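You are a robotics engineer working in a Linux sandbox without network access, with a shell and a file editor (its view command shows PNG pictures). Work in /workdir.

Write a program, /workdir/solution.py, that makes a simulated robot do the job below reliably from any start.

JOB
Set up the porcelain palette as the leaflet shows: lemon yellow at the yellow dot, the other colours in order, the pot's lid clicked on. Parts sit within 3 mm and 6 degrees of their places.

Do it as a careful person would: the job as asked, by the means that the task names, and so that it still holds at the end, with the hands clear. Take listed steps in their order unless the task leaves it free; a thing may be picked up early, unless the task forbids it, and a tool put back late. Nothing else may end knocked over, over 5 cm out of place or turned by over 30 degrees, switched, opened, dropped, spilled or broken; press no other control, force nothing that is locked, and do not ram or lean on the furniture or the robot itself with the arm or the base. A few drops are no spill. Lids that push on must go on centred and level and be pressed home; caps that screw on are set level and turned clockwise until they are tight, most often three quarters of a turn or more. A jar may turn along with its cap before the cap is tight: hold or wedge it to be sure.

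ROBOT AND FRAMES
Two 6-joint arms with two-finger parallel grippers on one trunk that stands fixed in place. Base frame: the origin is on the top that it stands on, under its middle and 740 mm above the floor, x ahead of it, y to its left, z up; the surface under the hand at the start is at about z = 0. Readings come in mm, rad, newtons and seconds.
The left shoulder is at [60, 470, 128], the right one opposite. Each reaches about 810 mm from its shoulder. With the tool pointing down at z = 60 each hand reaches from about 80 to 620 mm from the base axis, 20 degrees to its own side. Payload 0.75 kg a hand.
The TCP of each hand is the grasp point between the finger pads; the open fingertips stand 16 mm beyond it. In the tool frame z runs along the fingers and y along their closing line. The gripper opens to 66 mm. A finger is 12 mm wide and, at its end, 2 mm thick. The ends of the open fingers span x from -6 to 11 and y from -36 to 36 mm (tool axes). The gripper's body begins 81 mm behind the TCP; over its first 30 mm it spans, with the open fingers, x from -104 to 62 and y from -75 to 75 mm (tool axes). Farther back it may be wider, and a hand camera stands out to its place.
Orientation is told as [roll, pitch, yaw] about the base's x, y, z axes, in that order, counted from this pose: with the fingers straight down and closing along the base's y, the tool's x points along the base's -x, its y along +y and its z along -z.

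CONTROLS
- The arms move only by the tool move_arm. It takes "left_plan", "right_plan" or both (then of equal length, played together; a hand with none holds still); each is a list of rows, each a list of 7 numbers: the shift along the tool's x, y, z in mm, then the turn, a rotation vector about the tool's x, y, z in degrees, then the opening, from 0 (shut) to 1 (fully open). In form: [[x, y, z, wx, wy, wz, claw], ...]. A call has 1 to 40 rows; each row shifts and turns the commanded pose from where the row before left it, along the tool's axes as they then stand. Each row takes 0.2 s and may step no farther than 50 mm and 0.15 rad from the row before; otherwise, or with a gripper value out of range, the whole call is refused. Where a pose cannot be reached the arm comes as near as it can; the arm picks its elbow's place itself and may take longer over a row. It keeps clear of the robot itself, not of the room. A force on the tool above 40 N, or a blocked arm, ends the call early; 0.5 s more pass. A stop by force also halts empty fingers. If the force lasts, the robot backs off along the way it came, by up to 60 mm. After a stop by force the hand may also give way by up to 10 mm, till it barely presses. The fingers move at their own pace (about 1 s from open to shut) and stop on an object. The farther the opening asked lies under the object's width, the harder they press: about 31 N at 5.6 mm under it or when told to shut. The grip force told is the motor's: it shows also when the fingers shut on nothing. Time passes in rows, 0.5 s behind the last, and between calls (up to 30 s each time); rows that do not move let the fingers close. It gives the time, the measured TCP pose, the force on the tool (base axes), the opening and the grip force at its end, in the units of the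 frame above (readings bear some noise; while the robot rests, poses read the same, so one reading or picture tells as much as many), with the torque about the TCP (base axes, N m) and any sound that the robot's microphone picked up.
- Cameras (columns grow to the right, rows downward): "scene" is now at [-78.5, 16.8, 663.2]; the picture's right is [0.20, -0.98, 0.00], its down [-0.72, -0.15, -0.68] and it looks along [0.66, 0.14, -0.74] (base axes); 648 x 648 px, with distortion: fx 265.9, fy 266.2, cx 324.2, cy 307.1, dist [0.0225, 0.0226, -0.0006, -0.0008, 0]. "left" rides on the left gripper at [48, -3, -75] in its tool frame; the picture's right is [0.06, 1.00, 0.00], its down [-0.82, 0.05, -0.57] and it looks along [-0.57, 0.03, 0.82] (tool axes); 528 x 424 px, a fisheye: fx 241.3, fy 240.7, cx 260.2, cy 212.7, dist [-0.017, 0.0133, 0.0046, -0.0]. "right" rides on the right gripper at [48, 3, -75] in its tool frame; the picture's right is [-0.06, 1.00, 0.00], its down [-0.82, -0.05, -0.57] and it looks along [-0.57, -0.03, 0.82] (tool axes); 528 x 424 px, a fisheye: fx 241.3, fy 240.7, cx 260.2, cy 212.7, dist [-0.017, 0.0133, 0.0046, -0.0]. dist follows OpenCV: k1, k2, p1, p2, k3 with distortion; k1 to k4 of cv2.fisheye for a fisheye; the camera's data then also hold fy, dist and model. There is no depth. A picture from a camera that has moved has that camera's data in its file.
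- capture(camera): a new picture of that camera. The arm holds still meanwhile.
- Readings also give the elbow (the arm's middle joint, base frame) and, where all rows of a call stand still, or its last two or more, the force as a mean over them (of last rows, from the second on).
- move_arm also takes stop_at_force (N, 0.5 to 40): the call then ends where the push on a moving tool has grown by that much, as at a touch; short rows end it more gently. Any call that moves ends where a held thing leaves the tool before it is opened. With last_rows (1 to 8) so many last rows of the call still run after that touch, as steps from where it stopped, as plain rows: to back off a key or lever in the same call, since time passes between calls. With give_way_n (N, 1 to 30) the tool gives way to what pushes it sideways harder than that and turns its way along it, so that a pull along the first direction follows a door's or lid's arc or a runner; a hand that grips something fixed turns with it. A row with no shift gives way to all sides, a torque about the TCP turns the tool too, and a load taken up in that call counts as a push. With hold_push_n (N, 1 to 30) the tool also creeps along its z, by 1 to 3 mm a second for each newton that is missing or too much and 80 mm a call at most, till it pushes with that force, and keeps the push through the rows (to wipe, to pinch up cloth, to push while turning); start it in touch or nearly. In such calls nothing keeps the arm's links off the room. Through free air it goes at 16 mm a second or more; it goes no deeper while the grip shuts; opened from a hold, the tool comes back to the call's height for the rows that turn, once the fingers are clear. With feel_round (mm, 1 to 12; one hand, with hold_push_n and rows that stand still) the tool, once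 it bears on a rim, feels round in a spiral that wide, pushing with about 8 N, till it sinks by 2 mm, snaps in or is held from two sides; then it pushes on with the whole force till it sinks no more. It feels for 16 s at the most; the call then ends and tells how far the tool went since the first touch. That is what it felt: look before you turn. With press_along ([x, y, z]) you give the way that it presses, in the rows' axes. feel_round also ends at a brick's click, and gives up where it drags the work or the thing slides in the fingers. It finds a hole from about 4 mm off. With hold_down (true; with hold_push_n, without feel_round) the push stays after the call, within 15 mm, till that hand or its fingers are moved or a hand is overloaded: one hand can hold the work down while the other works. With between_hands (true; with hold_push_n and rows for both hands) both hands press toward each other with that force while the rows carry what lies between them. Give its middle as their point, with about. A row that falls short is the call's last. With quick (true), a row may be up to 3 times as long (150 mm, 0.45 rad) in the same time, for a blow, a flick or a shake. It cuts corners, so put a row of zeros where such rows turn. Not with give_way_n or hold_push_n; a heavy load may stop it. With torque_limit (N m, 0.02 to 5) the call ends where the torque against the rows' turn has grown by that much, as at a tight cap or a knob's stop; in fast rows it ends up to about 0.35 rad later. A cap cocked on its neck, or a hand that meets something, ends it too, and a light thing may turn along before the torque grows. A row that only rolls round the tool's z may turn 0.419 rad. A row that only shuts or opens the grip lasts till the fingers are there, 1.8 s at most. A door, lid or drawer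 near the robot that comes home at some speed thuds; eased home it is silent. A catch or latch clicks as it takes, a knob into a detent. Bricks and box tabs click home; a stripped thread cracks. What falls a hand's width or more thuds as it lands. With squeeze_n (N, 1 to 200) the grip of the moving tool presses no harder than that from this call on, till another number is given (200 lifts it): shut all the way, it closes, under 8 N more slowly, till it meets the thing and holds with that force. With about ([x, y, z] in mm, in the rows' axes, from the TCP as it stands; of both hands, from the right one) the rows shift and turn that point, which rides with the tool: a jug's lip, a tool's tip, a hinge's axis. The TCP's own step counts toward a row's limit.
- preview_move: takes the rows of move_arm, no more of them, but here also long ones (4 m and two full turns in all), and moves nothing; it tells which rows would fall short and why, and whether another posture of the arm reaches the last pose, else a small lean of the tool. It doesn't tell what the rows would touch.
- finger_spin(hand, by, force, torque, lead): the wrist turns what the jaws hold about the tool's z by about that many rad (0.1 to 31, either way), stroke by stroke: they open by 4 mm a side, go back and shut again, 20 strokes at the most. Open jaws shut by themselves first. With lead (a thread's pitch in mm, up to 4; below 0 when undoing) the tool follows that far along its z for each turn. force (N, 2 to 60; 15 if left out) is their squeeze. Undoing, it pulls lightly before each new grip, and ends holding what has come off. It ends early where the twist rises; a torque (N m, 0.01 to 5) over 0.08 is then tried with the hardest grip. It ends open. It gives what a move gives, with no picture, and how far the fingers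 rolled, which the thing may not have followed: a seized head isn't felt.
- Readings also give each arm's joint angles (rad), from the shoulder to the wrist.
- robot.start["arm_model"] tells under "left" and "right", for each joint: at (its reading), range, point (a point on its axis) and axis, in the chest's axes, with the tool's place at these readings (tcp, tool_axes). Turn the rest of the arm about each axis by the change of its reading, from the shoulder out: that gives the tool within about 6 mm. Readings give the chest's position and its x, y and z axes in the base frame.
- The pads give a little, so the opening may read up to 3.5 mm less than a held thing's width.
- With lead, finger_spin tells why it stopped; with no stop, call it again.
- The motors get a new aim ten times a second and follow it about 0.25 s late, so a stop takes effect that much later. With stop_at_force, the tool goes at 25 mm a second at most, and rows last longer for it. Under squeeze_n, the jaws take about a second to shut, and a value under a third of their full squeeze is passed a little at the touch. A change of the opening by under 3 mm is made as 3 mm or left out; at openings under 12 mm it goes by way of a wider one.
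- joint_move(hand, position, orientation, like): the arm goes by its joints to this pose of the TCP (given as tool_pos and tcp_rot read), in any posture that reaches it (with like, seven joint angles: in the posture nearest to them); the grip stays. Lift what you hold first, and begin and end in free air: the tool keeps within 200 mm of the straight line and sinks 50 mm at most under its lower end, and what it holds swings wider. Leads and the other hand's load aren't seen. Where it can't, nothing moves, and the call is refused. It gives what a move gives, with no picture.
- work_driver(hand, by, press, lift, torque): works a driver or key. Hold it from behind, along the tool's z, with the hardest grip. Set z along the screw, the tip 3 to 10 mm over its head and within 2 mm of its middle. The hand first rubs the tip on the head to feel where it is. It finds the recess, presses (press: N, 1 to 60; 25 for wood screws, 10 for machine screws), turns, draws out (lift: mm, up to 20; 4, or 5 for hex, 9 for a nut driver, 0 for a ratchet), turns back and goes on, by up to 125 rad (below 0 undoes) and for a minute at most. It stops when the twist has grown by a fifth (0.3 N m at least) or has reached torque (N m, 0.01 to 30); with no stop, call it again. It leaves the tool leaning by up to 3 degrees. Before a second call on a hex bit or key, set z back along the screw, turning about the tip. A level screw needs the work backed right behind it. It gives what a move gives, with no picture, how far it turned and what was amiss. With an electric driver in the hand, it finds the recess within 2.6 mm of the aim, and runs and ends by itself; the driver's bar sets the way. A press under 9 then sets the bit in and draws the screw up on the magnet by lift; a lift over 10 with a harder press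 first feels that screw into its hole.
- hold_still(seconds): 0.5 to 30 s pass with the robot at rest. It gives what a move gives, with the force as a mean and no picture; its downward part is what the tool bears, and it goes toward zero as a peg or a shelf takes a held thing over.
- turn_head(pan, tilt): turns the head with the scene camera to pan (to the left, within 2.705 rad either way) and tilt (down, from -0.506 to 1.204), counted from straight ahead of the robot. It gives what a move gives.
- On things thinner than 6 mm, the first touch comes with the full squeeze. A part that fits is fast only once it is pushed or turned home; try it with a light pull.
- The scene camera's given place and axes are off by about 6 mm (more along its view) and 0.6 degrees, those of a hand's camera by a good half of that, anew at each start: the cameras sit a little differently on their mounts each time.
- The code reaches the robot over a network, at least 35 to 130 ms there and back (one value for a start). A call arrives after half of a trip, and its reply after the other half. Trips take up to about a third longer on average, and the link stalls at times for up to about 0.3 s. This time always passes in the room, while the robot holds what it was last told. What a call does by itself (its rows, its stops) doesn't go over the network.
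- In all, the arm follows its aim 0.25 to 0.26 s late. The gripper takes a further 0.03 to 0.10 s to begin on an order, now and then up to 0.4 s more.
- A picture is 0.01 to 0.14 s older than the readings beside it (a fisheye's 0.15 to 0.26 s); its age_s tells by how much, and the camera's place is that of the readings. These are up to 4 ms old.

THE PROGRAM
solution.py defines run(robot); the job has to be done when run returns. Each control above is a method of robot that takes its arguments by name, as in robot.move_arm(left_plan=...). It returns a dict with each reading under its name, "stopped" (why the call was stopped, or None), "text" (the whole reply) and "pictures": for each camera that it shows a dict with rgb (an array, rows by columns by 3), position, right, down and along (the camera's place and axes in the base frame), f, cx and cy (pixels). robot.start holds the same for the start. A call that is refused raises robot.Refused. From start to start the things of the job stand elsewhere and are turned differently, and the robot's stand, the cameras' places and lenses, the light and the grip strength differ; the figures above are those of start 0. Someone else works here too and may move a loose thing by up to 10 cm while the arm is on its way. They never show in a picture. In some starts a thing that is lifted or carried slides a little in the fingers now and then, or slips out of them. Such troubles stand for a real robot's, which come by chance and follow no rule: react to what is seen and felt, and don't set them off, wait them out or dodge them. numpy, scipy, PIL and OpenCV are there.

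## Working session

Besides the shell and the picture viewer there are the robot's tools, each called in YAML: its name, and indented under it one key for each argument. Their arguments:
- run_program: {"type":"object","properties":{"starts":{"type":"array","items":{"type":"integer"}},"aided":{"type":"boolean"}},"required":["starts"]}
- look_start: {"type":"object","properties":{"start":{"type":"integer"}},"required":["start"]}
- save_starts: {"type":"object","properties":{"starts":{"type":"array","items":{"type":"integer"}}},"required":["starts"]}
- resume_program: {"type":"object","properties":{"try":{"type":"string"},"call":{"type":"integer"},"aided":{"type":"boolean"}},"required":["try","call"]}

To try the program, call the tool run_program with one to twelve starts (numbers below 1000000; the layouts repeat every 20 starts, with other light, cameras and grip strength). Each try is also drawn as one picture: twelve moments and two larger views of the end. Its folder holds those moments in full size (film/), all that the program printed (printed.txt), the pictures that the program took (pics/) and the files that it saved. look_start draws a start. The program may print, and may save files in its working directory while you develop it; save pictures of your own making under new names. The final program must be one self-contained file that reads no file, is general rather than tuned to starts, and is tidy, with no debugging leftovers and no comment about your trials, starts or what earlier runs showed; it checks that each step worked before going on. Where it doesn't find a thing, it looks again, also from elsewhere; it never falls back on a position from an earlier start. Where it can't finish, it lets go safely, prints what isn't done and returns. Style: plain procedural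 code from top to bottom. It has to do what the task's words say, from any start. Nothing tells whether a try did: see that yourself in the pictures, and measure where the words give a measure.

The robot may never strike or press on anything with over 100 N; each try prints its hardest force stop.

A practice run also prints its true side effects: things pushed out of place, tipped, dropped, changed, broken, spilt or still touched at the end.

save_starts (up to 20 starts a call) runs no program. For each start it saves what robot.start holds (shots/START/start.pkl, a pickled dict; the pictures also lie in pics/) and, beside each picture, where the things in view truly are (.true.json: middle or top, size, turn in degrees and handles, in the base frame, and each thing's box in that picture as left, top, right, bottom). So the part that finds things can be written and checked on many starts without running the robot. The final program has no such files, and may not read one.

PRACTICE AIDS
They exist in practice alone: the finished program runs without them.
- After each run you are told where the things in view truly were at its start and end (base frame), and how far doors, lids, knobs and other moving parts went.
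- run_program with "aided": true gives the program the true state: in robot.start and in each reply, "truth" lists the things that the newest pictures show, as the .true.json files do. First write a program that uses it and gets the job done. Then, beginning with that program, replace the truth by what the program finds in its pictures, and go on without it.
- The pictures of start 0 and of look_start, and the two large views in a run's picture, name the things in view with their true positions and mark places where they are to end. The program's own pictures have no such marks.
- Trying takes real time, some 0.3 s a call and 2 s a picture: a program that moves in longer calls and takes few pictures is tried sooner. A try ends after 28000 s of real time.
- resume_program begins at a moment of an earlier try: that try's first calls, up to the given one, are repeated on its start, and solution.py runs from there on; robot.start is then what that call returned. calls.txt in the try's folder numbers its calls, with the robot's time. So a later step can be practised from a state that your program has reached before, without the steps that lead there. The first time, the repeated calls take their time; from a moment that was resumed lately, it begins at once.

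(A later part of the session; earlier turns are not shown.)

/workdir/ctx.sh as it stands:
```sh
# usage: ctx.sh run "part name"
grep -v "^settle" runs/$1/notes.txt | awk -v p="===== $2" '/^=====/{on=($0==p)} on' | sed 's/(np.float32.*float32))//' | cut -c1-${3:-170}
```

```bash
cd /workdir && sed -n 900,1370p final.py
```

```text
    for plan in plans:
        plan["cost"] += 2 * part["failed"].count((plan["arm"]["name"], plan["grip"]["name"]))
    return plans


def choose_plan(job, plans, part):
    """The cheapest plan that is within reach, both on the part and at the goal; a tight grip is the last resort."""
    others = other_parts(job, part)
    rooms = np.array([finger_room(part["pose"], plan["grip"], others) for plan in plans])
    costs = [plan["cost"] + strain(job, plan["arm"], part["pose"] @ plan["grip"]["pose"]) for plan in plans]
    costs += np.minimum(ramp(rooms, 14, 4), 16 - rooms.clip(max=4))
    for best in np.argsort(costs):
        plan, arm = plans[best], plans[best]["arm"]
        tools = [offset_near(arm, pose) @ pose @ plan["grip"]["pose"] for pose in (part["pose"], plan["goal"])]
        if costs[best] < 0.8 * BLOCKED and all(can_reach(arm, tool) for tool in tools):
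            return plan
    raise RuntimeError("out of reach")


def foot_height(place, others):
    """How high the foot of what is carried has to be at a place: a little over all that is near."""
    tops = [pose[2, 3] + HEIGHT[kind] + 25 * norm(pose[:2, 2]) - max(0.0, apart(place, pose) - 50 - RADIUS[kind])
            for kind, pose in others]
    return 16 + max([RIB_TOP] + tops)


# ---------------------------------------------------------------- looking round

WORKSPACE = (680, -680, 60, 520)
FLOORS = (TRAY, RIB_TOP + 2, FLOOR + HEIGHT["well"], FLOOR + HEIGHT["pot"] - 3)
CLEARLY = dict(well=0.74, cup=0.79, pot=0.79, lid=0.79)
LOOKOUTS = [shift(x, side * y, 170) @ DOWN for side in (-1, 1)
            for x, y in ((380, 450), (380, 250), (380, 60), (220, 60), (220, 200))]


def placed_parts(job):
    return [part for part in job["parts"] if part["placed"]]


def loose_parts(job):
    return [part for part in job["parts"] if not part["placed"]]


def filled_seats(job):
    return [job["palette"] @ part["seat"] for part in placed_parts(job)]


def share_out_cups(job, found):
    """The cups are all alike: give each free corner the nearest."""
    cups = [part for part in loose_parts(job) if part["kind"] == "cup"]
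    if cups and all(cup["name"] in found and not cup["known"] for cup in cups):
        poses = np.array([cup["pose"] for cup in cups])
        gaps = [apart(job["palette"] @ cup["seat"], poses) ** 2 for cup in cups]
        for cup, nearest in zip(cups, linear_sum_assignment(gaps)[1]):
            cup["pose"] = poses[nearest]


def survey(job, wanted):
    """Find the palette and the parts that are still to be placed, with the head; gives the poses found, by name."""
    robot, loose, found = job["robot"], loose_parts(job), {}
    for head in (None, (0.5, 0.9), (-0.5, 0.9), (0.0, 0.95)):
        if head:
            robot.turn_head(pan=head[0], tilt=head[1])
            robot.hold_still(seconds=0.5)
        view = make_view(robot.capture(camera="scene")["pictures"]["scene"])
        palette = find_palette(view, placed_parts(job))
        if palette is None:
            continue
        job["palette"] = palette
        job["leaflet"] = max(job["leaflet"], palette[0, 3] + HALF_PLATE * abs(palette[0, :2]).sum() + 5)
        expected = {part["name"]: part["pose"] for part in loose if part["pose"] is not None}
        found = find_parts(view, loose, WORKSPACE, TRAY, expected, filled_seats(job) + [palette] + wanted["misses"])
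        for part in loose:
            if part["name"] in found and not part["known"]:
                part["pose"] = found[part["name"]]
        share_out_cups(job, found)
        job["trays"] = job["trays"] or list(found.values())
        if wanted["known"] or wanted["name"] in found:
            break
    if job["palette"] is None:
        raise RuntimeError("the palette is not found")
    return found


def confirmed(view, parts, found, rise):
    """Those of the roughly found parts whose edges really show, with their poses."""
    fits = {part["name"]: locate_part(view, part["kind"], shift(z=rise) @ found[part["name"]], scatter(3), [3] * 6)
            for part in parts if part["name"] in found}
    return {name: pose for name, (pose, hits, share) in fits.items() if share > 0.6 and hits > 25}


def is_likely(view, kind, pose, taken):
    """Whether a fitted part shows its top, keeps above the table and keeps out of the places that are taken."""
    eye = (inv(pose) @ view["pose"])[:3, 3]
    return (eye[2] > 0.5 * norm(eye) and carry(pose, outline(kind, 0))[:, 2].min() > -11
            and all(apart(pose, other) > 22 or pose[2, 3] > other[2, 3] + 13 for other in taken))


def sight(view, part, near, poses, taken):
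    """Tell a part from its neighbours in a close picture, whatever it stands on.

    Gives how well it fits, from 0 to 1, and the poses seen, by name.
    """
    kind, expected = part["kind"], poses[part["name"]]
    x, y, z = expected[:3, 3]
    best, seen = 0.0, {}
    for fit_from, spares in ((locate_level, []), (locate_tilted, ["second", "third"])):
        sought = near + [dict(part, name=name) for name in spares]
        for floor in [z] + [floor for floor in FLOORS if abs(floor - z) > 7]:
            found = find_parts(view, sought, (y + 150, y - 150, x - 150, x + 150), floor, poses, taken)
            spots = [found[name] for name in [part["name"]] + spares if name in found]
            spots = spots if kind == "well" else [flat(*spot[:3, 3], yaw_of(expected)) for spot in spots]
            fits = [fit_from(view, kind, guess) for guess in [shift(z=floor - z) @ expected] + spots]
            fits = [fit for fit in fits if fit[1] > 25 and has_colour(view, part, fit[0])]
            for fit in sorted(fits, key=lambda fit: -fit[2])[:1 + len(spares)]:
                pose, _, share = refit_aslant(view, kind, fit)
                if share > best + 0.05 * bool(spares) and is_likely(view, kind, pose, taken):
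                    best, seen = share, {**confirmed(view, near, found, pose[2, 3] - floor), part["name"]: pose}
            if best > 0.84:
                return best, seen
    return best, seen


def search_by_hand(job, part, claimed):
    """Look for a part with the hands' cameras, first where it last was; claimed are the other parts' places."""
    last, best = job["palette"] if part["pose"] is None else part["pose"], 0.0
    for lookout in sorted(LOOKOUTS, key=lambda pose: apart(pose, last @ shift(30))):
        arm, other = sorted(job["arms"], key=lambda arm: norm(arm["point"][1] - lookout[:3, 3]))
        park(other)
        play(arm, way_to(arm, lookout), rest=2)
        offset = offset_near(arm, lookout)
        middle = offset @ last if apart(lookout, last) < 130 else shift(lookout[0, 3] - 20, lookout[1, 3], TRAY)
        taken = [offset @ pose for pose in filled_seats(job) + claimed]
        share, seen = sight(hand_view(arm), part, [part], {part["name"]: middle}, taken)
        if share > max(best, 0.62):
            best, part["pose"] = share, inv(offset) @ seen[part["name"]]
        if best > CLEARLY[part["kind"]]:
            break
    if not best:
        part.update(misses=[], tries=part["tries"] + 3)
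        raise RuntimeError("not found")


# ---------------------------------------------------------------- picking up

def look_at(job, arm, part):
    """Measure a part and its neighbours from above it and enter them in the survey; gives its pose as read."""
    offset = offset_near(arm, part["pose"])
    near = [other for other in loose_parts(job)
            if other["pose"] is not None and apart(other["pose"], part["pose"]) < 190]
    share, found = sight(hand_view(arm), part, near, {other["name"]: offset @ other["pose"] for other in near},
                         [offset @ seat for seat in filled_seats(job)])
    if share < CLEARLY[part["kind"]]:
        raise RuntimeError("not where it was seen")
    seen = found[part["name"]]
    gap = (seen - part["pose"])[:3, 3]
    if norm(gap) < 35 and abs(gap[2]) < 8:
        arm["offsets"].append((part["pose"], gap))
    offset = offset_near(arm, part["pose"])
    for other in near:
        if other["name"] in found:
            other["pose"] = inv(offset) @ found[other["name"]]
    return seen


def approach(job, part):
    """Hover over a part until the best grip on it lies straight below; gives the plan and the part's pose as read."""
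    plans, failed = list_plans(job, part), part["failed"]
    part["misses"] = part["misses"][-1:] + [part["pose"]]
    plan = choose_plan(job, plans, part)
    for loyalty in (1, 4, 8, 8):
        arm, plan["cost"] = plan["arm"], plan["cost"] - loyalty
        for other in job["arms"]:
            if other is not arm:
                park(other)
        expected = offset_near(arm, part["pose"]) @ part["pose"]
        part["failed"] = failed + [(arm["name"], plan["grip"]["name"])]
        play(arm, way_to(arm, shift(z=65) @ expected @ plan["grip"]["pose"]), rest=2)
        seen = look_at(job, arm, part)
        before, plan = plan, choose_plan(job, plans, part)
        if plan["arm"] is arm and plan["grip"] is before["grip"] and apart(seen, expected) < 25:
            return plan, seen
    raise RuntimeError("no steady view")


def pick_up(job, part):
    """Grip a part, lift it and measure how it is held; gives the plan."""
    plan, pose = approach(job, part)
    arm, grip, kind = plan["arm"], plan["grip"], part["kind"]
    room = finger_room(part["pose"], grip, other_parts(job, part))
    arm["opening"] = min(FULL_OPENING, grip["width"] + (max(room, 4) + 8 * (not grip["seats"]) if room < 20 else 30))
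    goal = shift(z=HEIGHT[kind] - TIP_HEIGHT[kind] + 14) @ pose @ grip["pose"]
    settle(arm, goal, 2.0, 3, route(arm, [goal], 20))
    view = hand_view(arm)
    pose, hits, share = refit_aslant(view, kind, locate_part(view, kind, pose, scatter(3), [3] * 6))
    if share < 0.6 or hits < 20:
        raise RuntimeError("not clearly seen")
    goal = pose @ grip["pose"]
    if norm(settle(arm, goal, 1.5, 3, route(arm, [shift(z=2) @ goal], 10), 0.8)) > 5:
        raise RuntimeError("the fingers do not get round it")
    set_opening(arm, 0, rest=6)
    if not -5 < arm["width"] - grip["width"] < 3:
        raise RuntimeError("missed")
    part.update(misses=[], failed=part["failed"][:-1])
    gap = (inv(arm["read"]) @ pose - inv(grip["pose"]))[:3, 3]
    arm.update(part=part, grip=grip["pose"], held=shift(gap[0], 0, gap[2]) @ inv(grip["pose"]), source=pose)
    play(arm, route(arm, [shift(z=25) @ goal], 10), rest=2)
    track(arm, hand_view(arm), True)
    return plan


def slides(held, turns):
    """How a held part may have slid down the pads and swung between them."""
    return [inv(held) @ twist([x, 0, 10 + z, 0, turn, 0]) @ shift(z=-10) @ held
            for x in np.arange(-6, 6.1, 1.5) for z in np.arange(-1.5, 11, 1.5) for turn in turns]


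def track(arm, view, fresh=False):
    """Check in a picture how the part is held; its known pose stands unless another fits clearly better."""
    kind, pose = arm["part"]["kind"], arm["read"] @ arm["held"]
    if arm["width"] < 25:
        raise RuntimeError("slipped out")
    fits = [locate_part(view, kind, pose, [], [spread] * 6) for spread in (0.02, 2)]
    if fits[0][2] < 0.3 and (fits[1][2] < 0.6 or fits[1][0][2, 3] < pose[2, 3] - 1.5):
        fits += [locate_part(view, kind, pose, slides(arm["held"], turns), [2, 2, 2, 1, 1, 1])
                 for turns in ([0], [-12, -8, -4, 4, 8, 12])]
    weights = (0.0, 1.0, 0.85, 0.75) if fresh else (1.4, 1.0, 1.0, 0.92)
    seen, _, share = max(zip(fits, weights), key=lambda pair: pair[0][1] * pair[1])[0]
    if share < 0.3:
        raise RuntimeError("not clearly seen in the hand")
    slid = untwist(arm["grip"] @ inv(arm["read"]) @ seen)
    if norm(slid[:3]) > 14 or norm(slid[3:]) > 12:
        raise RuntimeError("has slid too far in the fingers")
    if seen is not fits[0][0]:
        arm["held"] = inv(arm["read"]) @ seen


# ---------------------------------------------------------------- putting down

ENTRY = dict(well=5.2, cup=5.2, pot=5.2, lid=8.0)
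WIDE_STEPS = np.random.default_rng(0).normal(0, [9, 9, 4, 1.5, 1.5, 2.5], (4000, 6))
WIDE_TRIALS = np.array([twist(step) for step in WIDE_STEPS])


def let_go(arm):
    """Take the load off the hand, open it and raise it."""
    if arm["width"] > 25:
        play(arm, shake(arm, arm["joints"], 4, 0.5))
        set_opening(arm, FULL_OPENING, rest=5)
    arm["part"], here = None, arm["read"]
    play(arm, route(arm, [shift(z=3) @ here, shift(z=30) @ here], 8), rest=2)
    arm["opening"] = FULL_OPENING


def carry_to(job, arm, place, height):
    """Carry the held part, low over everything on its way, till it hangs at some height over a place."""
    others, goal = other_parts(job, arm["part"]), place @ inv(arm["held"])

    def least_height(tool):
        return foot_height(tool, others) + (offset_near(arm, tool) + goal - place)[2, 3]

    ends = [raised(pose, least_height(pose)) for pose in (arm["read"], shift(z=height) @ goal)]
    settle(arm, ends[1], 5.0, 2, route(arm, ends, 25, least_height=least_height))


def set_down(job, arm, place):
    """Lower the held part at a place, given by this arm's readings, till it bears, and let go."""
    part, goal = arm["part"], place @ inv(arm["held"])
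    carry_to(job, arm, place, 15)
    play(arm, route(arm, [shift(z=10) @ goal], 6))
    for depth in range(-1, 30, 4):
        play(arm, shake(arm, posture(arm, shift(z=-depth) @ goal), 8, 0.7), rest=2)
        if depth > 3 and arm["read"][2, 3] - goal[2, 3] + depth > 4:
            break
    pose = upright(inv(offset_near(arm, place)) @ arm["read"] @ arm["held"])
    let_go(arm)
    part["pose"], part["known"] = pose, True


def free_hands(job):
    """Put back whatever is still held, and park both arms."""
    for arm in job["arms"]:
        if not arm["parked"]:
            play(arm, [], rest=3)
            source = arm.pop("source", None)
            if arm["part"] and arm["width"] > 25 and source is not None:
                set_down(job, arm, source)
            elif arm["opening"] < FULL_OPENING:
                let_go(arm)
            park(arm)


def measure_palette(job, view, palette, part, pose, first=False):
    """The palette's pose in a hand's picture in which a part, at a pose, hides some of it."""
    view, placed, pivot = without_part(view, part["kind"], pose), placed_parts(job), shift(*part["seat"][:3, 3])
    found, hits, share = locate_palette(view, placed, palette, pivot, scatter(3), [2, 2, 2, 1, 1, 1])
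    if first or share < 0.7:
        other = locate_palette(view, placed, palette, pivot, WIDE_TRIALS, [5, 5, 5, 3, 3, 3], True)
        if other[1] > hits * (0.97 if first else 1.1):
            found, hits, share = other
    if share < 0.45 or hits < 30:
        raise RuntimeError("the palette is not clearly seen")
    return found


def look_down(job, arm, palette, first=False):
    """Measure the held part and the palette in one picture; gives the palette's pose."""
    view = hand_view(arm)
    track(arm, view)
    return measure_palette(job, view, palette, arm["part"], arm["read"] @ arm["held"], first)


def line_up(job, arm, palette, place, within):
    """Bring the held part to a place in the palette's frame, by sight; gives the palette's pose."""
    for _ in range(3):
        goal = palette @ place @ inv(arm["held"])
        settle(arm, goal, within, 4, route(arm, [goal], 10), 0.8)
        palette = look_down(job, arm, palette)
        miss = untwist(inv(palette @ place) @ arm["read"] @ arm["held"])
        if norm(miss[:2]) < within + 0.3 and norm(miss[3:]) < 2:
            break
    return palette


def bear_down(arm, goal, force, radius=0.0):
    """Push down at a goal, after a small lap round it if a radius is given."""
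    laps = circling(arm, goal, force, radius) if radius else []
    play(arm, laps + shake(arm, pressing(arm, goal, force), 8, 0.7), rest=2)


def sink(arm, home, rim):
    """Stir the held part till it drops over its seat's rim and push it down; home is the tool's pose there."""
    def height():
        return (arm["read"] - home)[2, 3]

    for radius in (0, 1.5, 2.5, 3.5):
        bear_down(arm, shift(z=min(height(), rim) - 1) @ home, 4, radius)
        if height() < rim - 2:
            break
    for force, radius in ((7, 0), (7, 0), (4, 2), (7, 0)):
        bear_down(arm, frame(home[:3, :3], arm["read"][:3, 3] - (0, 0, np.clip(height(), 0, 1.5))), force, radius)
        if height() < 1.3:
            break


def find_seated(job, arm, part, palette, first=False):
    """Measure a part that has been let go; gives the palette's pose, the part's pose in it, and if it is home."""
    view, kind = hand_view(arm), part["kind"]
    palette = measure_palette(job, view, palette, part, palette @ part["seat"], first)
    seat = palette @ part["seat"]
    at_home = locate_part(view, kind, seat, scatter(1.5), [0.7, 0.7, 0.4, 0.3, 0.3, 1], True)
    anywhere = locate_part(view, kind, seat, scatter(4.5, heights=(0, 4, 8)), [2] * 6, True)
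    seen, hits, share = max(at_home, anywhere, key=lambda fit: fit[1])
    off = untwist(inv(seat) @ seen)
    if share < 0.45:
        raise RuntimeError("not clearly seen in its place")
    low = off[2] < 0.3 or off[2] < 2.2 and (at_home[1] > 0.84 * hits or kind == "lid")
    home = low and norm(off[:2]) < 3 and norm(off[3:]) < 4
    return palette, inv(palette) @ seen, home


def put_in(job, part, plan):
    """Bring the held part over its seat, work it in, let go and check how it sits."""
    arm, rim = plan["arm"], ENTRY[part["kind"]]
    seat = inv(job["palette"]) @ plan["goal"]
    palette = offset_near(arm, plan["goal"]) @ job["palette"]
    carry_to(job, arm, palette @ seat, 28)
    palette = look_down(job, arm, palette, True)
    arm["offsets"].append((plan["goal"], (palette @ seat - plan["goal"])[:3, 3]))
    palette = line_up(job, arm, palette, shift(z=26) @ seat, 1.8)
    for nudge in ((0, 0), (0, 0), (1, 0), (-1, 0), (0, 1), (0, -1)):
        place = seat @ shift(*nudge)
        palette = line_up(job, arm, palette, shift(z=rim + 4) @ place, 0.7)
        sink(arm, palette @ place @ inv(arm["held"]), rim)
        palette = look_down(job, arm, palette)
        off = untwist(inv(palette @ seat) @ arm["read"] @ arm["held"])
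        if off[2] + 25 * np.radians(norm(off[3:5])) < 3.2:
            break
        play(arm, route(arm, [shift(z=rim + 4 - off[2]) @ arm["read"]], 3))
    else:
        raise RuntimeError("does not go in")
    let_go(arm)
    part["pose"], part["known"] = plan["goal"], True
    _, pose, part["placed"] = find_seated(job, arm, part, palette)
    if not part["placed"]:
        part["pose"] = upright(job["palette"] @ pose)
        raise RuntimeError("does not sit in its place")


def press_lid(job, lid):
    """Push the lid that lies on the pot down with two fingertips, harder and harder, till it clicks."""
    free_hands(job)
    tips = [flat(0, 0, HEIGHT["lid"], yaw) @ DOWN @ twist([0, 0, 0, 0, lean, 0]) @ shift(-3, 0, -16.3)
            for lean in (0, -10) for yaw in range(-90, 91, 30)]
    seat = job["palette"] @ lid["seat"]
    arm, tip = min(((arm, tip) for arm in job["arms"] for tip in tips),
                   key=lambda pair: strain(job, pair[0], seat @ pair[1]) + tilt_of(pair[1] @ DOWN) / 5)
    palette = offset_near(arm, seat) @ job["palette"]
    hover = shift(z=35) @ palette @ lid["seat"] @ tip
    settle(arm, hover, 5.0, 2, way_to(arm, hover))
    palette, pose, _ = find_seated(job, arm, lid, palette, True)
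    goal = palette @ shift(*pose[:3, 3]) @ tip
    arm["opening"] = 24.0
    settle(arm, shift(z=6) @ goal, 1.0, 4, route(arm, [shift(z=6) @ goal], 8), 0.8)
    for force in (5, 11, 17, 22, 27, 31, 34):
        bear_down(arm, goal, force)
        if arm["snapped"]:
            break
    play(arm, route(arm, [shift(z=35) @ goal], 8))
    set_opening(arm, FULL_OPENING)
    if not arm["snapped"]:
        lid["placed"] = find_seated(job, arm, lid, palette)[2]
        raise RuntimeError("does not click")


# ---------------------------------------------------------------- the job

def move_part(job, part):
    """Take a part to its seat or, if it needs another grip, to the table."""
    free_hands(job)
    found = survey(job, part)
    if not part["known"] and part["name"] not in found:
        search_by_hand(job, part, list(found.values()))
    part["known"] = False
    plan = pick_up(job, part)
    if plan["final"]:
        put_in(job, part, plan)
    else:
        set_down(job, plan["arm"], offset_near(plan["arm"], plan["goal"]) @ plan["goal"])


def lid_clicked(job):
    return any(arm["snapped"] for arm in job["arms"])


def attempt(robot, name, step, *arguments):
    """Run a step and tell whether it went through."""
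    try:
        step(*arguments)
        return True
    except (RuntimeError, ValueError, cv2.error, robot.Refused) as trouble:
        print(f"{name}: {trouble}")
        return False


def run(robot):
    """Seat the parts in the leaflet's order and click the lid on; what is left over gets a second round."""
    job = dict(robot=robot, arms=[make_arm(robot, name) for name in ("right", "left")],
               parts=list_parts(), palette=None, trays=[], leaflet=0.0)
    pot, lid = job["parts"][-2:]
    for arm in job["arms"]:
        attempt(robot, "hand camera", calibrate_mount, arm)
    for patience in (14, 22):
        for part in loose_parts(job):
            while not part["placed"] and part["tries"] < patience and (part is not lid or pot["placed"]):
                part["tries"] += 1
                attempt(robot, part["name"], move_part, job, part)
        for _ in range(2):
            if lid["placed"] and not lid_clicked(job):
                attempt(robot, "lid", press_lid, job, lid)
    for _ in range(3):
        if attempt(robot, "hands", free_hands, job):
            break
    missing = [part["name"] for part in loose_parts(job)] + ([] if lid_clicked(job) else ["the lid's click"])
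    print("Not done: " + ", ".join(missing) if missing else "The palette is set up.")
```

```bash
cd /workdir && cp final.py solution.py && python -c "import solution" && grep -n "open(\|imwrite\|pickle\|truth\|note(" solution.py
```

```text
(no output)
```

run_program:
  starts: [41,42,43,44,45,46]

```text
start 41: the program ran to its end; ended at 1567 s after 784 calls; force stops 0; side effects: none; picture: runs/033_start41/film.png
truly, at the start (base frame, mm): porcelain palette middle [323.0, -117.0, 7.0], turned -95.0 degrees; lemon yellow paint well middle [304.0, 207.0, 14.0], turned -88.0 degrees; ochre paint well middle [253.0, -515.0, 14.0], turned -85.0 degrees; orange paint well middle [206.0, 277.0, 14.0], turned -78.0 degrees; scarlet paint well middle [341.0, -508.0, 14.0], turned 90.0 degrees; rose paint well middle [227.0, 115.0, 14.0], turned -83.0 degrees; violet paint well middle [239.0, -352.0, 14.0], turned -80.0 degrees; ultramarine paint well middle [327.0, -345.0, 14.0], turned 90.0 degrees; turquoise paint well middle [314.0, 126.0, 14.0], turned 97.0 degrees; sap green paint well middle [216.0, 196.0, 14.0], turned 102.0 degrees; burnt sienna paint well middle [246.0, -434.0, 14.0], turned 90.0 degrees; slate grey paint well middle [293.0, 289.0, 14.0], turned 97.0 degrees; lamp black paint well middle [334.0, -426.0, 14.0], turned -80.0 degrees; small mixing cup middle [380.0, 300.0, 14.0], turned -83.0 degrees; small mixing cup middle [401.0, 137.0, 14.0], turned -83.0 degrees; small mixing cup middle [415.0, -337.0, 14.0], turned -85.0 degrees
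truly, at the end (base frame, mm): porcelain palette middle [323.0, -117.0, 7.0], turned -95.0 degrees; lemon yellow paint well middle [248.0, -111.0, 18.0], turned 86.0 degrees; ochre paint well middle [261.0, -74.0, 18.0], turned 55.0 degrees; orange paint well middle [291.0, -49.0, 18.0], turned 25.0 degrees; scarlet paint well middle [329.0, -42.0, 18.0], turned -5.0 degrees; rose paint well middle [365.0, -55.0, 18.0], turned -34.0 degrees; violet paint well middle [391.0, -84.0, 18.0], turned -64.0 degrees; ultramarine paint well middle [398.0, -122.0, 18.0], turned -94.0 degrees; turquoise paint well middle [385.0, -160.0, 18.0], turned -125.0 degrees; sap green paint well middle [355.0, -185.0, 18.0], turned -154.0 degrees; burnt sienna paint well middle [317.0, -192.0, 18.0], turned 175.0 degrees; slate grey paint well middle [280.0, -178.0, 18.0], turned 146.0 degrees; lamp black paint well middle [255.0, -150.0, 18.0], turned 115.0 degrees; small mixing cup middle [230.0, -8.0, 18.0], turned 38.0 degrees; small mixing cup middle [431.0, -24.0, 18.0], turned -140.0 degrees; small mixing cup middle [214.0, -209.0, 18.0], turned -84.0 degrees
turquoise: stopped in row 5 (left hand): the held thing left the tool; the commanded pose is now the measured one
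cup 1: the palette is not clearly seen
The palette is set up.

start 42: the program ran to its end; ended at 1633 s after 821 calls; force stops 0; side effects: none; picture: runs/033_start42/film.png
truly, at the start (base frame, mm): porcelain palette middle [351.0, -7.0, 7.0], turned -93.0 degrees; lemon yellow paint well middle [305.0, 315.0, 14.0], turned -105.0 degrees; ochre paint well middle [242.0, -407.0, 14.0], turned -90.0 degrees; orange paint well middle [233.0, 411.0, 14.0], turned -95.0 degrees; scarlet paint well middle [330.0, -407.0, 14.0], turned 85.0 degrees; rose paint well middle [205.0, 249.0, 14.0], turned -100.0 degrees; violet paint well middle [242.0, -243.0, 14.0], turned -85.0 degrees; ultramarine paint well middle [330.0, -243.0, 14.0], turned 85.0 degrees; turquoise paint well middle [291.0, 234.0, 14.0], turned 80.0 degrees; sap green paint well middle [219.0, 330.0, 14.0], turned 85.0 degrees; burnt sienna paint well middle [242.0, -325.0, 14.0], turned 85.0 degrees; slate grey paint well middle [319.0, 396.0, 14.0], turned 80.0 degrees; lamp black paint well middle [330.0, -325.0, 14.0], turned -85.0 degrees; small mixing cup middle [406.0, 380.0, 14.0], turned -100.0 degrees; small mixing cup middle [378.0, 219.0, 14.0], turned -100.0 degrees; small mixing cup middle [418.0, -243.0, 14.0], turned -90.0 degrees
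truly, at the end (base frame, mm): porcelain palette middle [350.0, -7.0, 7.0], turned -93.0 degrees; lemon yellow paint well middle [275.0, -4.0, 18.0], turned 87.0 degrees; ochre paint well middle [287.0, 34.0, 18.0], turned 57.0 degrees; orange paint well middle [315.0, 60.0, 18.0], turned 27.0 degrees; scarlet paint well middle [353.0, 68.0, 18.0], turned -3.0 degrees; rose paint well middle [390.0, 57.0, 18.0], turned -33.0 degrees; violet paint well middle [416.0, 27.0, 18.0], turned -64.0 degrees; ultramarine paint well middle [425.0, -11.0, 18.0], turned -93.0 degrees; turquoise paint well middle [414.0, -47.0, 18.0], turned -123.0 degrees; sap green paint well middle [384.0, -74.0, 18.0], turned -152.0 degrees; burnt sienna paint well middle [345.0, -82.0, 18.0], turned 177.0 degrees; slate grey paint well middle [309.0, -70.0, 18.0], turned 147.0 degrees; lamp black paint well middle [283.0, -42.0, 18.0], turned 117.0 degrees; small mixing cup middle [456.0, 89.0, 18.0], turned -46.0 degrees; small mixing cup middle [254.0, 99.0, 18.0], turned -101.0 degrees; small mixing cup middle [244.0, -103.0, 18.0], turned -91.0 degrees
The palette is set up.

start 43: the program ran to its end; ended at 1445 s after 764 calls; force stops 0; side effects: none; picture: runs/033_start43/film.png
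truly, at the start (base frame, mm): porcelain palette middle [342.0, 82.0, 7.0], turned -85.0 degrees; lemon yellow paint well middle [318.0, 391.0, 14.0], turned -97.0 degrees; ochre paint well middle [242.0, -307.0, 14.0], turned -90.0 degrees; orange paint well middle [233.0, 475.0, 14.0], turned -87.0 degrees; scarlet paint well middle [330.0, -307.0, 14.0], turned 85.0 degrees; rose paint well middle [228.0, 311.0, 14.0], turned -92.0 degrees; violet paint well middle [242.0, -143.0, 14.0], turned -85.0 degrees; ultramarine paint well middle [330.0, -143.0, 14.0], turned 85.0 degrees; turquoise paint well middle [316.0, 309.0, 14.0], turned 88.0 degrees; sap green paint well middle [230.0, 393.0, 14.0], turned 93.0 degrees; burnt sienna paint well middle [242.0, -225.0, 14.0], turned 85.0 degrees; slate grey paint well middle [321.0, 473.0, 14.0], turned 88.0 degrees; lamp black paint well middle [330.0, -225.0, 14.0], turned -85.0 degrees; small mixing cup middle [409.0, 470.0, 14.0], turned -92.0 degrees; small mixing cup middle [404.0, 306.0, 14.0], turned -92.0 degrees; small mixing cup middle [418.0, -143.0, 14.0], turned -90.0 degrees
truly, at the end (base frame, mm): porcelain palette middle [341.0, 83.0, 7.0], turned -85.0 degrees; lemon yellow paint well middle [266.0, 77.0, 18.0], turned 95.0 degrees; ochre paint well middle [273.0, 115.0, 18.0], turned 65.0 degrees; orange paint well middle [299.0, 145.0, 18.0], turned 35.0 degrees; scarlet paint well middle [334.0, 158.0, 18.0], turned 5.0 degrees; rose paint well middle [373.0, 151.0, 18.0], turned -26.0 degrees; violet paint well middle [403.0, 125.0, 18.0], turned -56.0 degrees; ultramarine paint well middle [416.0, 89.0, 18.0], turned -85.0 degrees; turquoise paint well middle [409.0, 51.0, 18.0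], turned -115.0 degrees; sap green paint well middle [384.0, 21.0, 18.0], turned -145.0 degrees; burnt sienna paint well middle [347.0, 7.0, 18.0], turned -175.0 degrees; slate grey paint well middle [309.0, 15.0, 18.0], turned 155.0 degrees; lamp black paint well middle [280.0, 40.0, 18.0], turned 125.0 degrees; small mixing cup middle [434.0, 191.0, 18.0], turned 1.0 degrees; small mixing cup middle [232.0, 175.0, 18.0], turned -88.0 degrees; small mixing cup middle [450.0, -10.0, 18.0], turned -116.0 degrees
The palette is set up.

start 44: the program ran to its end; ended at 2098 s after 1005 calls; force stops 0; side effects: none; picture: runs/033_start44/film.png
truly, at the start (base frame, mm): porcelain palette middle [331.0, -127.0, 7.0], turned -90.0 degrees; lemon yellow paint well middle [314.0, 187.0, 14.0], turned -91.0 degrees; ochre paint well middle [254.0, -515.0, 14.0], turned -88.0 degrees; orange paint well middle [220.0, 263.0, 14.0], turned -81.0 degrees; scarlet paint well middle [342.0, -512.0, 14.0], turned 87.0 degrees; rose paint well middle [232.0, 99.0, 14.0], turned -86.0 degrees; violet paint well middle [248.0, -351.0, 14.0], turned -83.0 degrees; ultramarine paint well middle [336.0, -348.0, 14.0], turned 87.0 degrees; turquoise paint well middle [320.0, 105.0, 14.0], turned 94.0 degrees; sap green paint well middle [226.0, 181.0, 14.0], turned 99.0 degrees; burnt sienna paint well middle [251.0, -433.0, 14.0], turned 87.0 degrees; slate grey paint well middle [308.0, 269.0, 14.0], turned 94.0 degrees; lamp black paint well middle [339.0, -430.0, 14.0], turned -83.0 degrees; small mixing cup middle [396.0, 275.0, 14.0], turned -86.0 degrees; small mixing cup middle [408.0, 112.0, 14.0], turned -86.0 degrees; small mixing cup middle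 [424.0, -344.0, 14.0], turned -88.0 degrees
truly, at the end (base frame, mm): porcelain palette middle [330.0, -126.0, 7.0], turned -90.0 degrees; lemon yellow paint well middle [255.0, -127.0, 18.0], turned 90.0 degrees; ochre paint well middle [265.0, -89.0, 18.0], turned 60.0 degrees; orange paint well middle [292.0, -61.0, 18.0], turned 30.0 degrees; scarlet paint well middle [330.0, -52.0, 18.0], turned 0.0 degrees; rose paint well middle [367.0, -61.0, 18.0], turned -31.0 degrees; violet paint well middle [395.0, -89.0, 18.0], turned -60.0 degrees; ultramarine paint well middle [405.0, -126.0, 18.0], turned -90.0 degrees; turquoise paint well middle [394.0, -164.0, 18.0], turned -120.0 degrees; sap green paint well middle [367.0, -192.0, 18.0], turned -150.0 degrees; burnt sienna paint well middle [330.0, -202.0, 18.0], turned 180.0 degrees; slate grey paint well middle [292.0, -191.0, 18.0], turned 150.0 degrees; lamp black paint well middle [265.0, -164.0, 18.0], turned 120.0 degrees; small mixing cup middle [230.0, -24.0, 18.0], turned -173.0 degrees; small mixing cup middle [431.0, -25.0, 18.0], turned -166.0 degrees; small mixing cup middle [228.0, -227.0, 18.0], turned -91.0 degrees
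lemon yellow: does not sit in its place
orange: not clearly seen
cup 1: the palette is not clearly seen
cup 1: has slid too far in the fingers
cup 1: has slid too far in the fingers
The palette is set up.

start 45: the program ran to its end; ended at 1599 s after 812 calls; force stops 0; side effects: none; picture: runs/033_start45/film.png
truly, at the start (base frame, mm): porcelain palette middle [344.0, -28.0, 7.0], turned -93.0 degrees; lemon yellow paint well middle [306.0, 277.0, 14.0], turned -92.0 degrees; ochre paint well middle [246.0, -411.0, 14.0], turned -89.0 degrees; orange paint well middle [214.0, 354.0, 14.0], turned -82.0 degrees; scarlet paint well middle [334.0, -410.0, 14.0], turned 86.0 degrees; rose paint well middle [223.0, 190.0, 14.0], turned -87.0 degrees; violet paint well middle [244.0, -247.0, 14.0], turned -84.0 degrees; ultramarine paint well middle [332.0, -246.0, 14.0], turned 86.0 degrees; turquoise paint well middle [311.0, 195.0, 14.0], turned 93.0 degrees; sap green paint well middle [219.0, 272.0, 14.0], turned 98.0 degrees; burnt sienna paint well middle [245.0, -329.0, 14.0], turned 86.0 degrees; slate grey paint well middle [302.0, 359.0, 14.0], turned 93.0 degrees; lamp black paint well middle [333.0, -328.0, 14.0], turned -84.0 degrees; small mixing cup middle [389.0, 364.0, 14.0], turned -87.0 degrees; small mixing cup middle [399.0, 200.0, 14.0], turned -87.0 degrees; small mixing cup middle [420.0, -244.0, 14.0], turned -89.0 degrees
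truly, at the end (base frame, mm): porcelain palette middle [344.0, -28.0, 7.0], turned -93.0 degrees; lemon yellow paint well middle [269.0, -23.0, 18.0], turned 87.0 degrees; ochre paint well middle [282.0, 13.0, 18.0], turned 57.0 degrees; orange paint well middle [310.0, 39.0, 18.0], turned 27.0 degrees; scarlet paint well middle [348.0, 47.0, 18.0], turned -3.0 degrees; rose paint well middle [385.0, 35.0, 18.0], turned -33.0 degrees; violet paint well middle [411.0, 6.0, 18.0], turned -63.0 degrees; ultramarine paint well middle [418.0, -33.0, 18.0], turned -93.0 degrees; turquoise paint well middle [407.0, -69.0, 18.0], turned -123.0 degrees; sap green paint well middle [378.0, -95.0, 18.0], turned -153.0 degrees; burnt sienna paint well middle [339.0, -103.0, 18.0], turned 177.0 degrees; slate grey paint well middle [303.0, -91.0, 18.0], turned 146.0 degrees; lamp black paint well middle [277.0, -62.0, 18.0], turned 117.0 degrees; small mixing cup middle [249.0, 79.0, 18.0], turned 2.0 degrees; small mixing cup middle [450.0, 67.0, 18.0], turned 5.0 degrees; small mixing cup middle [238.0, -123.0, 18.0], turned -25.0 degrees
ochre: not clearly seen
cup 1: the palette is not clearly seen
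cup 1: the palette is not clearly seen
The palette is set up.

start 46: the program ran to its end; ended at 1528 s after 805 calls; force stops 0; side effects: none; picture: runs/033_start46/film.png
truly, at the start (base frame, mm): porcelain palette middle [352.0, 76.0, 7.0], turned -85.0 degrees; lemon yellow paint well middle [308.0, 378.0, 14.0], turned -97.0 degrees; ochre paint well middle [241.0, -305.0, 14.0], turned -93.0 degrees; orange paint well middle [224.0, 464.0, 14.0], turned -87.0 degrees; scarlet paint well middle [329.0, -310.0, 14.0], turned 82.0 degrees; rose paint well middle [217.0, 300.0, 14.0], turned -92.0 degrees; violet paint well middle [251.0, -141.0, 14.0], turned -88.0 degrees; ultramarine paint well middle [339.0, -147.0, 14.0], turned 82.0 degrees; turquoise paint well middle [305.0, 296.0, 14.0], turned 88.0 degrees; sap green paint well middle [220.0, 382.0, 14.0], turned 93.0 degrees; burnt sienna paint well middle [246.0, -223.0, 14.0], turned 82.0 degrees; slate grey paint well middle [312.0, 460.0, 14.0], turned 88.0 degrees; lamp black paint well middle [334.0, -229.0, 14.0], turned -88.0 degrees; small mixing cup middle [400.0, 456.0, 14.0], turned -92.0 degrees; small mixing cup middle [393.0, 292.0, 14.0], turned -92.0 degrees; small mixing cup middle [427.0, -152.0, 14.0], turned -93.0 degrees
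truly, at the end (base frame, mm): porcelain palette middle [351.0, 76.0, 7.0], turned -85.0 degrees; lemon yellow paint well middle [276.0, 71.0, 18.0], turned 95.0 degrees; ochre paint well middle [283.0, 109.0, 18.0], turned 65.0 degrees; orange paint well middle [308.0, 137.0, 18.0], turned 35.0 degrees; scarlet paint well middle [344.0, 151.0, 18.0], turned 5.0 degrees; rose paint well middle [383.0, 145.0, 18.0], turned -25.0 degrees; violet paint well middle [413.0, 120.0, 18.0], turned -55.0 degrees; ultramarine paint well middle [426.0, 82.0, 18.0], turned -85.0 degrees; turquoise paint well middle [419.0, 44.0, 18.0], turned -115.0 degrees; sap green paint well middle [393.0, 14.0, 18.0], turned -146.0 degrees; burnt sienna paint well middle [357.0, 2.0, 18.0], turned -175.0 degrees; slate grey paint well middle [319.0, 8.0, 18.0], turned 155.0 degrees; lamp black paint well middle [289.0, 33.0, 18.0], turned 125.0 degrees; small mixing cup middle [444.0, 185.0, 18.0], turned 12.0 degrees; small mixing cup middle [242.0, 169.0, 18.0], turned -84.0 degrees; small mixing cup middle [460.0, -16.0, 18.0], turned -39.0 degrees
The palette is set up.
```

```bash
cd /workdir && ls runs/033_start41 runs/033_start41/film | head -40; ls runs/033_start41/pics | wc -l; ls runs/033_start41/pics | tail -5; grep -c "" runs/033_start4*/calls.txt; grep -i "snap\|thud\|left the tool" runs/033_start4*/calls.txt | cut -c1-250 | head -20
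```

```text
runs/033_start41:
calls.txt
film
film.png
pics
printed.txt
solution.py

runs/033_start41/film:
00_0s.png
01_74s.png
02_132s.png
03_260s.png
04_434s.png
05_592s.png
06_688s.png
07_871s.png
08_1096s.png
09_1287s.png
10_1409s.png
11_1567s.png
414
819_right.png
823_right.json
823_right.png
828_right.json
828_right.png
runs/033_start41/calls.txt:784
runs/033_start42/calls.txt:821
runs/033_start43/calls.txt:764
runs/033_start44/calls.txt:1005
runs/033_start45/calls.txt:812
runs/033_start46/calls.txt:805
```

View /workdir/runs/033_start44/film.png

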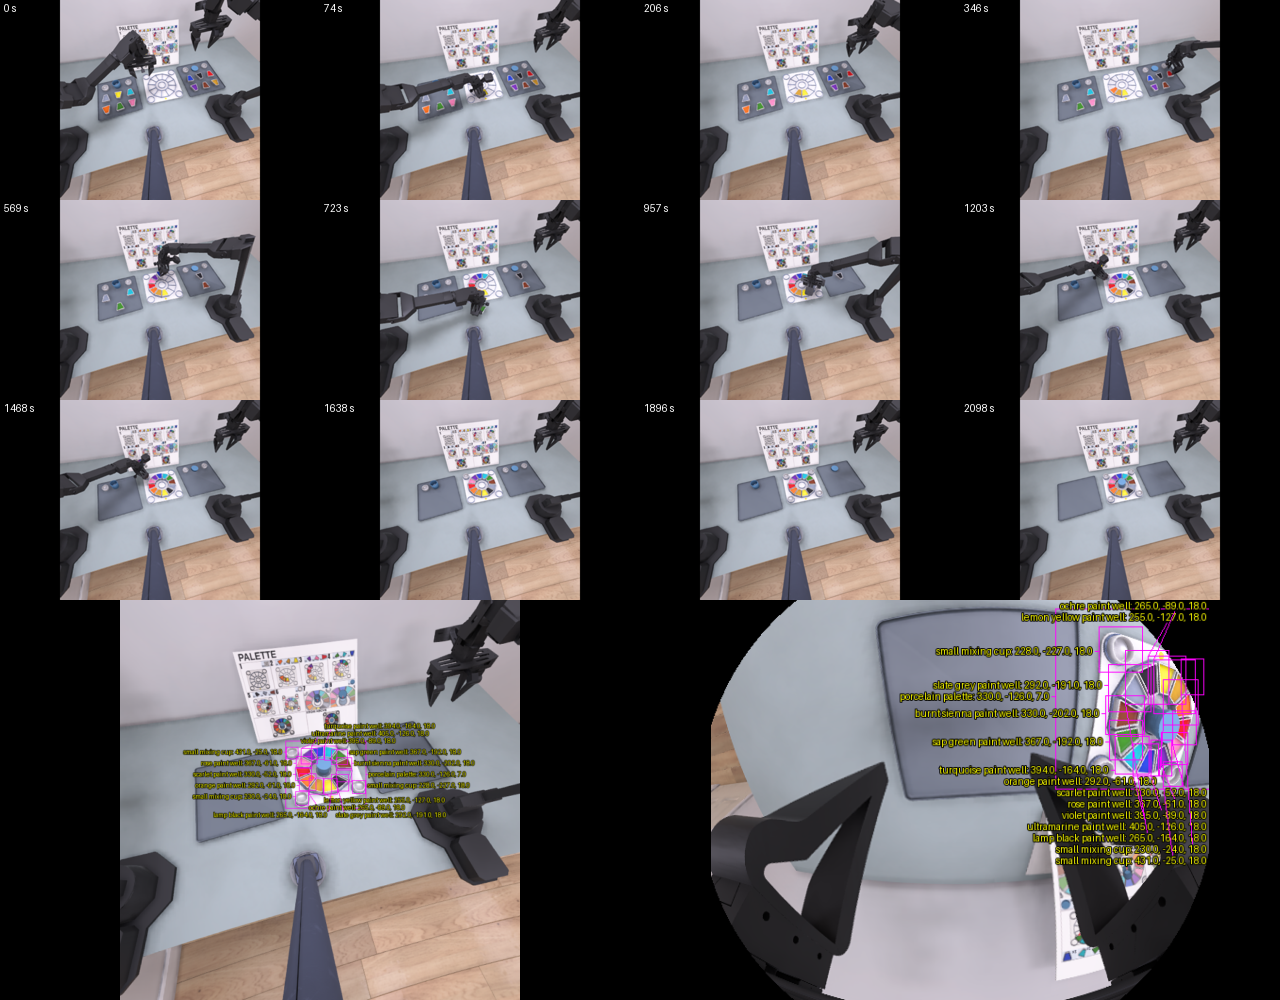

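```bash
cd /workdir && cat runs/033_start44/printed.txt; head -5 runs/033_start44/calls.txt | cut -c1-300; ls runs/033_start44/pics | grep png | awk -F_ '{printf "%s_%s ", $1, substr($2,1,1)}'; echo; cat devlog.py; cat cx.sh sm.sh; grep -l "palette is not clearly" runs/0[23]*/printed.txt
```

```text
lemon yellow: does not sit in its place
orange: not clearly seen
cup 1: the palette is not clearly seen
cup 1: has slid too far in the fingers
cup 1: has slid too far in the fingers
The palette is set up.
1 1.6 s move_arm
2 2.5 s joint_move
3 3.5 s move_arm
4 3.5 s capture
5 6.5 s move_arm
000_l 000_r 000_s 004_r 009_l 017_s 022_l 026_l 032_l 035_l 037_l 044_l 051_l 055_l 060_l 065_s 070_r 074_r 079_r 082_r 084_r 088_r 093_r 098_r 1002_r 1006_r 1010_r 1014_s 1018_r 1022_r 1026_r 1028_r 102_s 1030_r 1035_r 1038_r 1042_r 1046_r 1051_r 106_r 111_r 116_r 119_r 121_r 126_r 131_r 135_r 140_s 144_l 149_l 153_s 157_l 161_l 167_l 181_s 185_r 189_r 194_r 196_r 198_r 203_r 206_r 211_r 215_s 219_r 224_r 228_r 232_r 234_r 237_r 240_r 245_r 249_s 253_r 257_r 264_r 266_r 269_r 271_r 276_r 280_r 284_s 288_r 292_r 296_r 298_r 301_r 306_r 311_r 316_r 320_r 324_s 328_r 332_r 336_r 338_r 341_r 343_r 346_r 350_r 354_s 358_l 362_l 366_l 379_s 383_r 387_r 391_r 393_r 395_r 397_r 401_r 405_r 409_s 413_l 417_l 421_l 434_s 438_r 442_r 446_r 448_r 450_r 456_r 459_r 463_r 467_s 471_r 475_r 480_r 482_r 484_r 490_r 494_r 498_r 502_s 506_l 510_l 514_l 527_s 531_r 535_r 539_r 541_r 543_r 546_r 549_r 554_r 558_s 562_r 566_r 570_r 572_r 574_r 576_r 580_r 585_r 589_s 593_l 599_l 605_l 607_l 609_l 614_l 620_l 629_l 636_l 638_l 647_l 653_l 655_l 665_l 677_s 681_l 685_l 689_l 691_l 693_l 697_l 703_l 710_l 719_l 731_s 735_l 739_l 743_l 745_l 747_l 752_l 762_l 768_l 773_l 778_l 787_l 800_s 804_l 808_l 812_l 814_l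 818_l 822_l 827_l 831_l 835_s 839_l 843_l 847_l 849_l 852_l 857_l 862_l 872_l 878_l 883_l 888_l 892_l 896_s 900_r 904_r 908_r 910_r 912_r 914_r 918_r 922_r 926_s 930_r 934_r 939_r 941_r 943_r 946_r 950_r 954_r 958_s 962_l 966_l 970_l 982_s 986_r 990_r 994_r 996_r 998_r 


import pickle as _pickle, time as _time
_LOG=[];_TXT=[];_CALLS=[0]
np.set_printoptions(precision=1,suppress=True,linewidth=200)
def note(*a):
    _TXT.append(' '.join(f'{x:.2f}' if isinstance(x,float) else str(x) for x in a)); _LOG.append(('note',a))
_print=print
def print(*a):
    _print(*a); note('PRINT',*a)
_make_view=make_view
def make_view(p):
    v=_make_view(p); v['id']=len([l for l in _LOG if l[0]=='view']); _LOG.append(('view',{k:x for k,x in p.items() if k!='rgb'})); _TXT.append(f"#view {v['id']} call {_CALLS[0]}"); return v
_hand_view=hand_view
def hand_view(arm):
    v=_hand_view(arm); _LOG.append(('hand',v['id'],arm['name'],arm['read'],arm['mount'],arm['width'])); return v
_locate_part=locate_part
def locate_part(view,kind,guess,*a,**k):
    r=_locate_part(view,kind,guess,*a,**k); _LOG.append(('part',view['id'],kind,guess,r)); return r
_locate_palette=locate_palette
def locate_palette(view,placed,guess,*a,**k):
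    r=_locate_palette(view,placed,guess,*a,**k); _LOG.append(('palette',view['id'],[p['name'] for p in placed],guess,r)); return r
class _Robot:
    def __init__(s,r): s.r=r; s.start=r.start; s.Refused=r.Refused
    def __getattr__(s,n):
        def f(**k):
            _CALLS[0]+=1; r=getattr(s.r,n)(**k)
            if n!='capture' and n!='preview_move':
                extra=[l for l in r['text'].split('\n') if not l.startswith(('time_s','left_','right_','chest','head pan','left joints allow','right joints allow','stops so far'))]
                if extra or r['stopped']: note('TEXT',_CALLS[0],n,r['stopped'],extra)
            return r
        return f
_run=run
def run(robot):
    try: _run(_Robot(robot))
    finally:
        open('notes.txt','w').write('\n'.join(_TXT)+'\n'); _pickle.dump(_LOG,open('log.pkl','wb'))
sh ctx.sh "$1" "$2" 200 | grep -E "^(survey|found|plan|first|second|gripped|held|seated|RESULT|PRINT|height|off|#view${3})" | awk '/^#view/{v=$2;next}{print v": "$0}'
for d in runs/$1*; do echo "== $d"; awk '/^=====/{if(n>1)printf "%s:%d ",p,n; p=$2$3;n=0} /^seated\?/{n++} END{if(n>1)printf "%s:%d",p,n; print ""}' $d/notes.txt
grep -c "heard: snap" $d/notes.txt; grep "^TEXT" $d/notes.txt | grep -v "heard: snap" | cut -c1-170 | head -5;  grep RESULT $d/notes.txt | awk '$NF<0.9 || $(NF-1)<0.65'; grep "^RESULT" $d/notes.txt | tail -1; grep "^bear" $d/notes.txt | tail -1; done
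runs/033_start41/printed.txt
runs/033_start44/printed.txt
runs/033_start45/printed.txt
```

```bash
cd /workdir && diff <(grep -v "note(" runs/031_start17/solution.py | sed -n '/^def measure_palette/,/^def press_lid/p') <(sed -n '/^def measure_palette/,/^def press_lid/p' final.py); echo ------; diff <(grep -v "note(" runs/031_start17/solution.py | sed -n '/^def palette_edges/,/^def find_palette/p') <(sed -n '/^def palette_edges/,/^def find_palette/p' final.py) | head -150; ls runs | tail -40
```

```text
36,37c36
<     reply = play(arm, laps + shake(arm, pressing(arm, goal, force), 8, 0.7), rest=2)
<     return reply
---
>     play(arm, laps + shake(arm, pressing(arm, goal, force), 8, 0.7), rest=2)
56c55
<     """Measure a part that has been let go in the palette; gives the palette's pose, the part's in it, and if it is home."""
---
>     """Measure a part that has been let go; gives the palette's pose, the part's pose in it, and if it is home."""
66c65,66
<     home = norm(off[:2]) < 2.5 and off[2] < 2.2 and norm(off[3:]) < 4 and (at_home[1] > 0.84 * hits or kind == "lid")
---
>     low = off[2] < 0.3 or off[2] < 2.2 and (at_home[1] > 0.84 * hits or kind == "lid")
>     home = low and norm(off[:2]) < 3 and norm(off[3:]) < 4
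------
34a35
>     """Edge samples on the outlines of both fingers, in the tool's frame."""
67a69,70
> ARM_CORNER = (175, 340)
> LEAST_MERIT = dict(well=0.4, lid=0.62, pot=0.4, cup=0.55)
127a131,138
> def has_colour(view, part, pose):
>     """Whether a part at a pose shows its own colour rather than another paint's or the bare porcelain's."""
>     middle = carry(pose, grid_of(8, -8, -6, 6, HEIGHT[part["kind"]] - 3.3))
>     seen = np.median(colours_at(view, middle)[0], axis=(0, 1)) / view["white"]
>     rivals = PAINTS.values() if part["kind"] == "well" else [PORCELAIN]
>     return colour_miss(seen, part["colour"]) < min(colour_miss(seen, rival) for rival in rivals) + 0.1
> 
> 
131c142
<     vacant = np.ones(places.shape[:2], bool)
---
>     vacant = (places[..., 0] > ARM_CORNER[0]) | (abs(places[..., 1]) < ARM_CORNER[1])
149d159
<             MERIT[name] = merit[at]
154,157d163
< MERIT = {}
< LEAST_MERIT = dict(well=0.4, lid=0.62, pot=0.4, cup=0.55)
< 
< 
180a187
>     """Fit a part, as locate does; a round one keeps the turn of the guess."""
183a191,209
> 
> 
> def locate_level(view, kind, guess):
>     """Fit a part that stands about level near a guessed pose."""
>     trials = scatter(6, (-4, 0, 4) if kind == "well" else (0,), (-5, 0, 5))
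>     return locate_part(view, kind, guess, trials, [5, 5, 8, 4, 4, 6])
> 
> 
> def locate_tilted(view, kind, guess, count=12000):
>     """Fit a part whose top shows about where it would at a guessed pose, at any lean, turn and distance."""
>     random, up = np.random.default_rng(0), np.array([0, 0, HEIGHT[kind]])
>     leans = Rotation.from_rotvec(random.normal(0, (20, 20, 0), (count, 3)), degrees=True)
>     turns = Rotation.from_rotvec(random.uniform(0, (0, 0, 360 * (kind == "well")), (count, 3)), degrees=True)
>     ray = (inv(guess) @ view["pose"])[:3, 3] - up
>     trials = np.tile(np.eye(4), (count, 1, 1))
>     trials[:, :3, :3] = (leans * turns).as_matrix()
>     trials[:, :3, 3] = (up - leans.apply(up) + ray * random.normal(0, 0.06, (count, 1))
>                         + random.normal(0, 3 if kind == "well" else 12, (count, 3)))
>     return locate_part(view, kind, guess, trials, [5, 5, 8, 8, 8, 8])
023_start0
023_start3
024_start3
025_start1
025_start2
025_start3
025_start4
026_start5
026_start6
026_start7
026_start8
027_start10
027_start11
027_start12
027_start13
027_start14
027_start9
028_start15
028_start16
028_start17
028_start18
029_start16
029_start18
029_start19
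030_start16
030_start17
031_start15
031_start17
031_start21
031_start24
032_start22
032_start23
032_start25
032_start26
033_start41
033_start42
033_start43
033_start44
033_start45
033_start46
```

```bash
cd /workdir && cat > mont.py <<'E'
import sys,cv2,numpy as np,glob
d=sys.argv[1]; out=sys.argv[2]; ns=sys.argv[3:]
ims=[]
for n in ns:
    f=glob.glob(f'{d}/pics/{int(n):03d}_*.png')[0]; im=cv2.imread(f)
    im=cv2.resize(im,(528,424)) if im.shape[0]!=424 else im
    cv2.putText(im,str(n),(5,20),0,0.7,(0,255,255),2); ims.append(im)
while len(ims)%3: ims.append(np.zeros_like(ims[0]))
cv2.imwrite(out,np.vstack([np.hstack(ims[i:i+3]) for i in range(0,len(ims),3)]))
E
python mont.py runs/033_start44 m44.png 593 599 605 607 609 614 620 629 636 638 647 653
```

```text
(no output)
```

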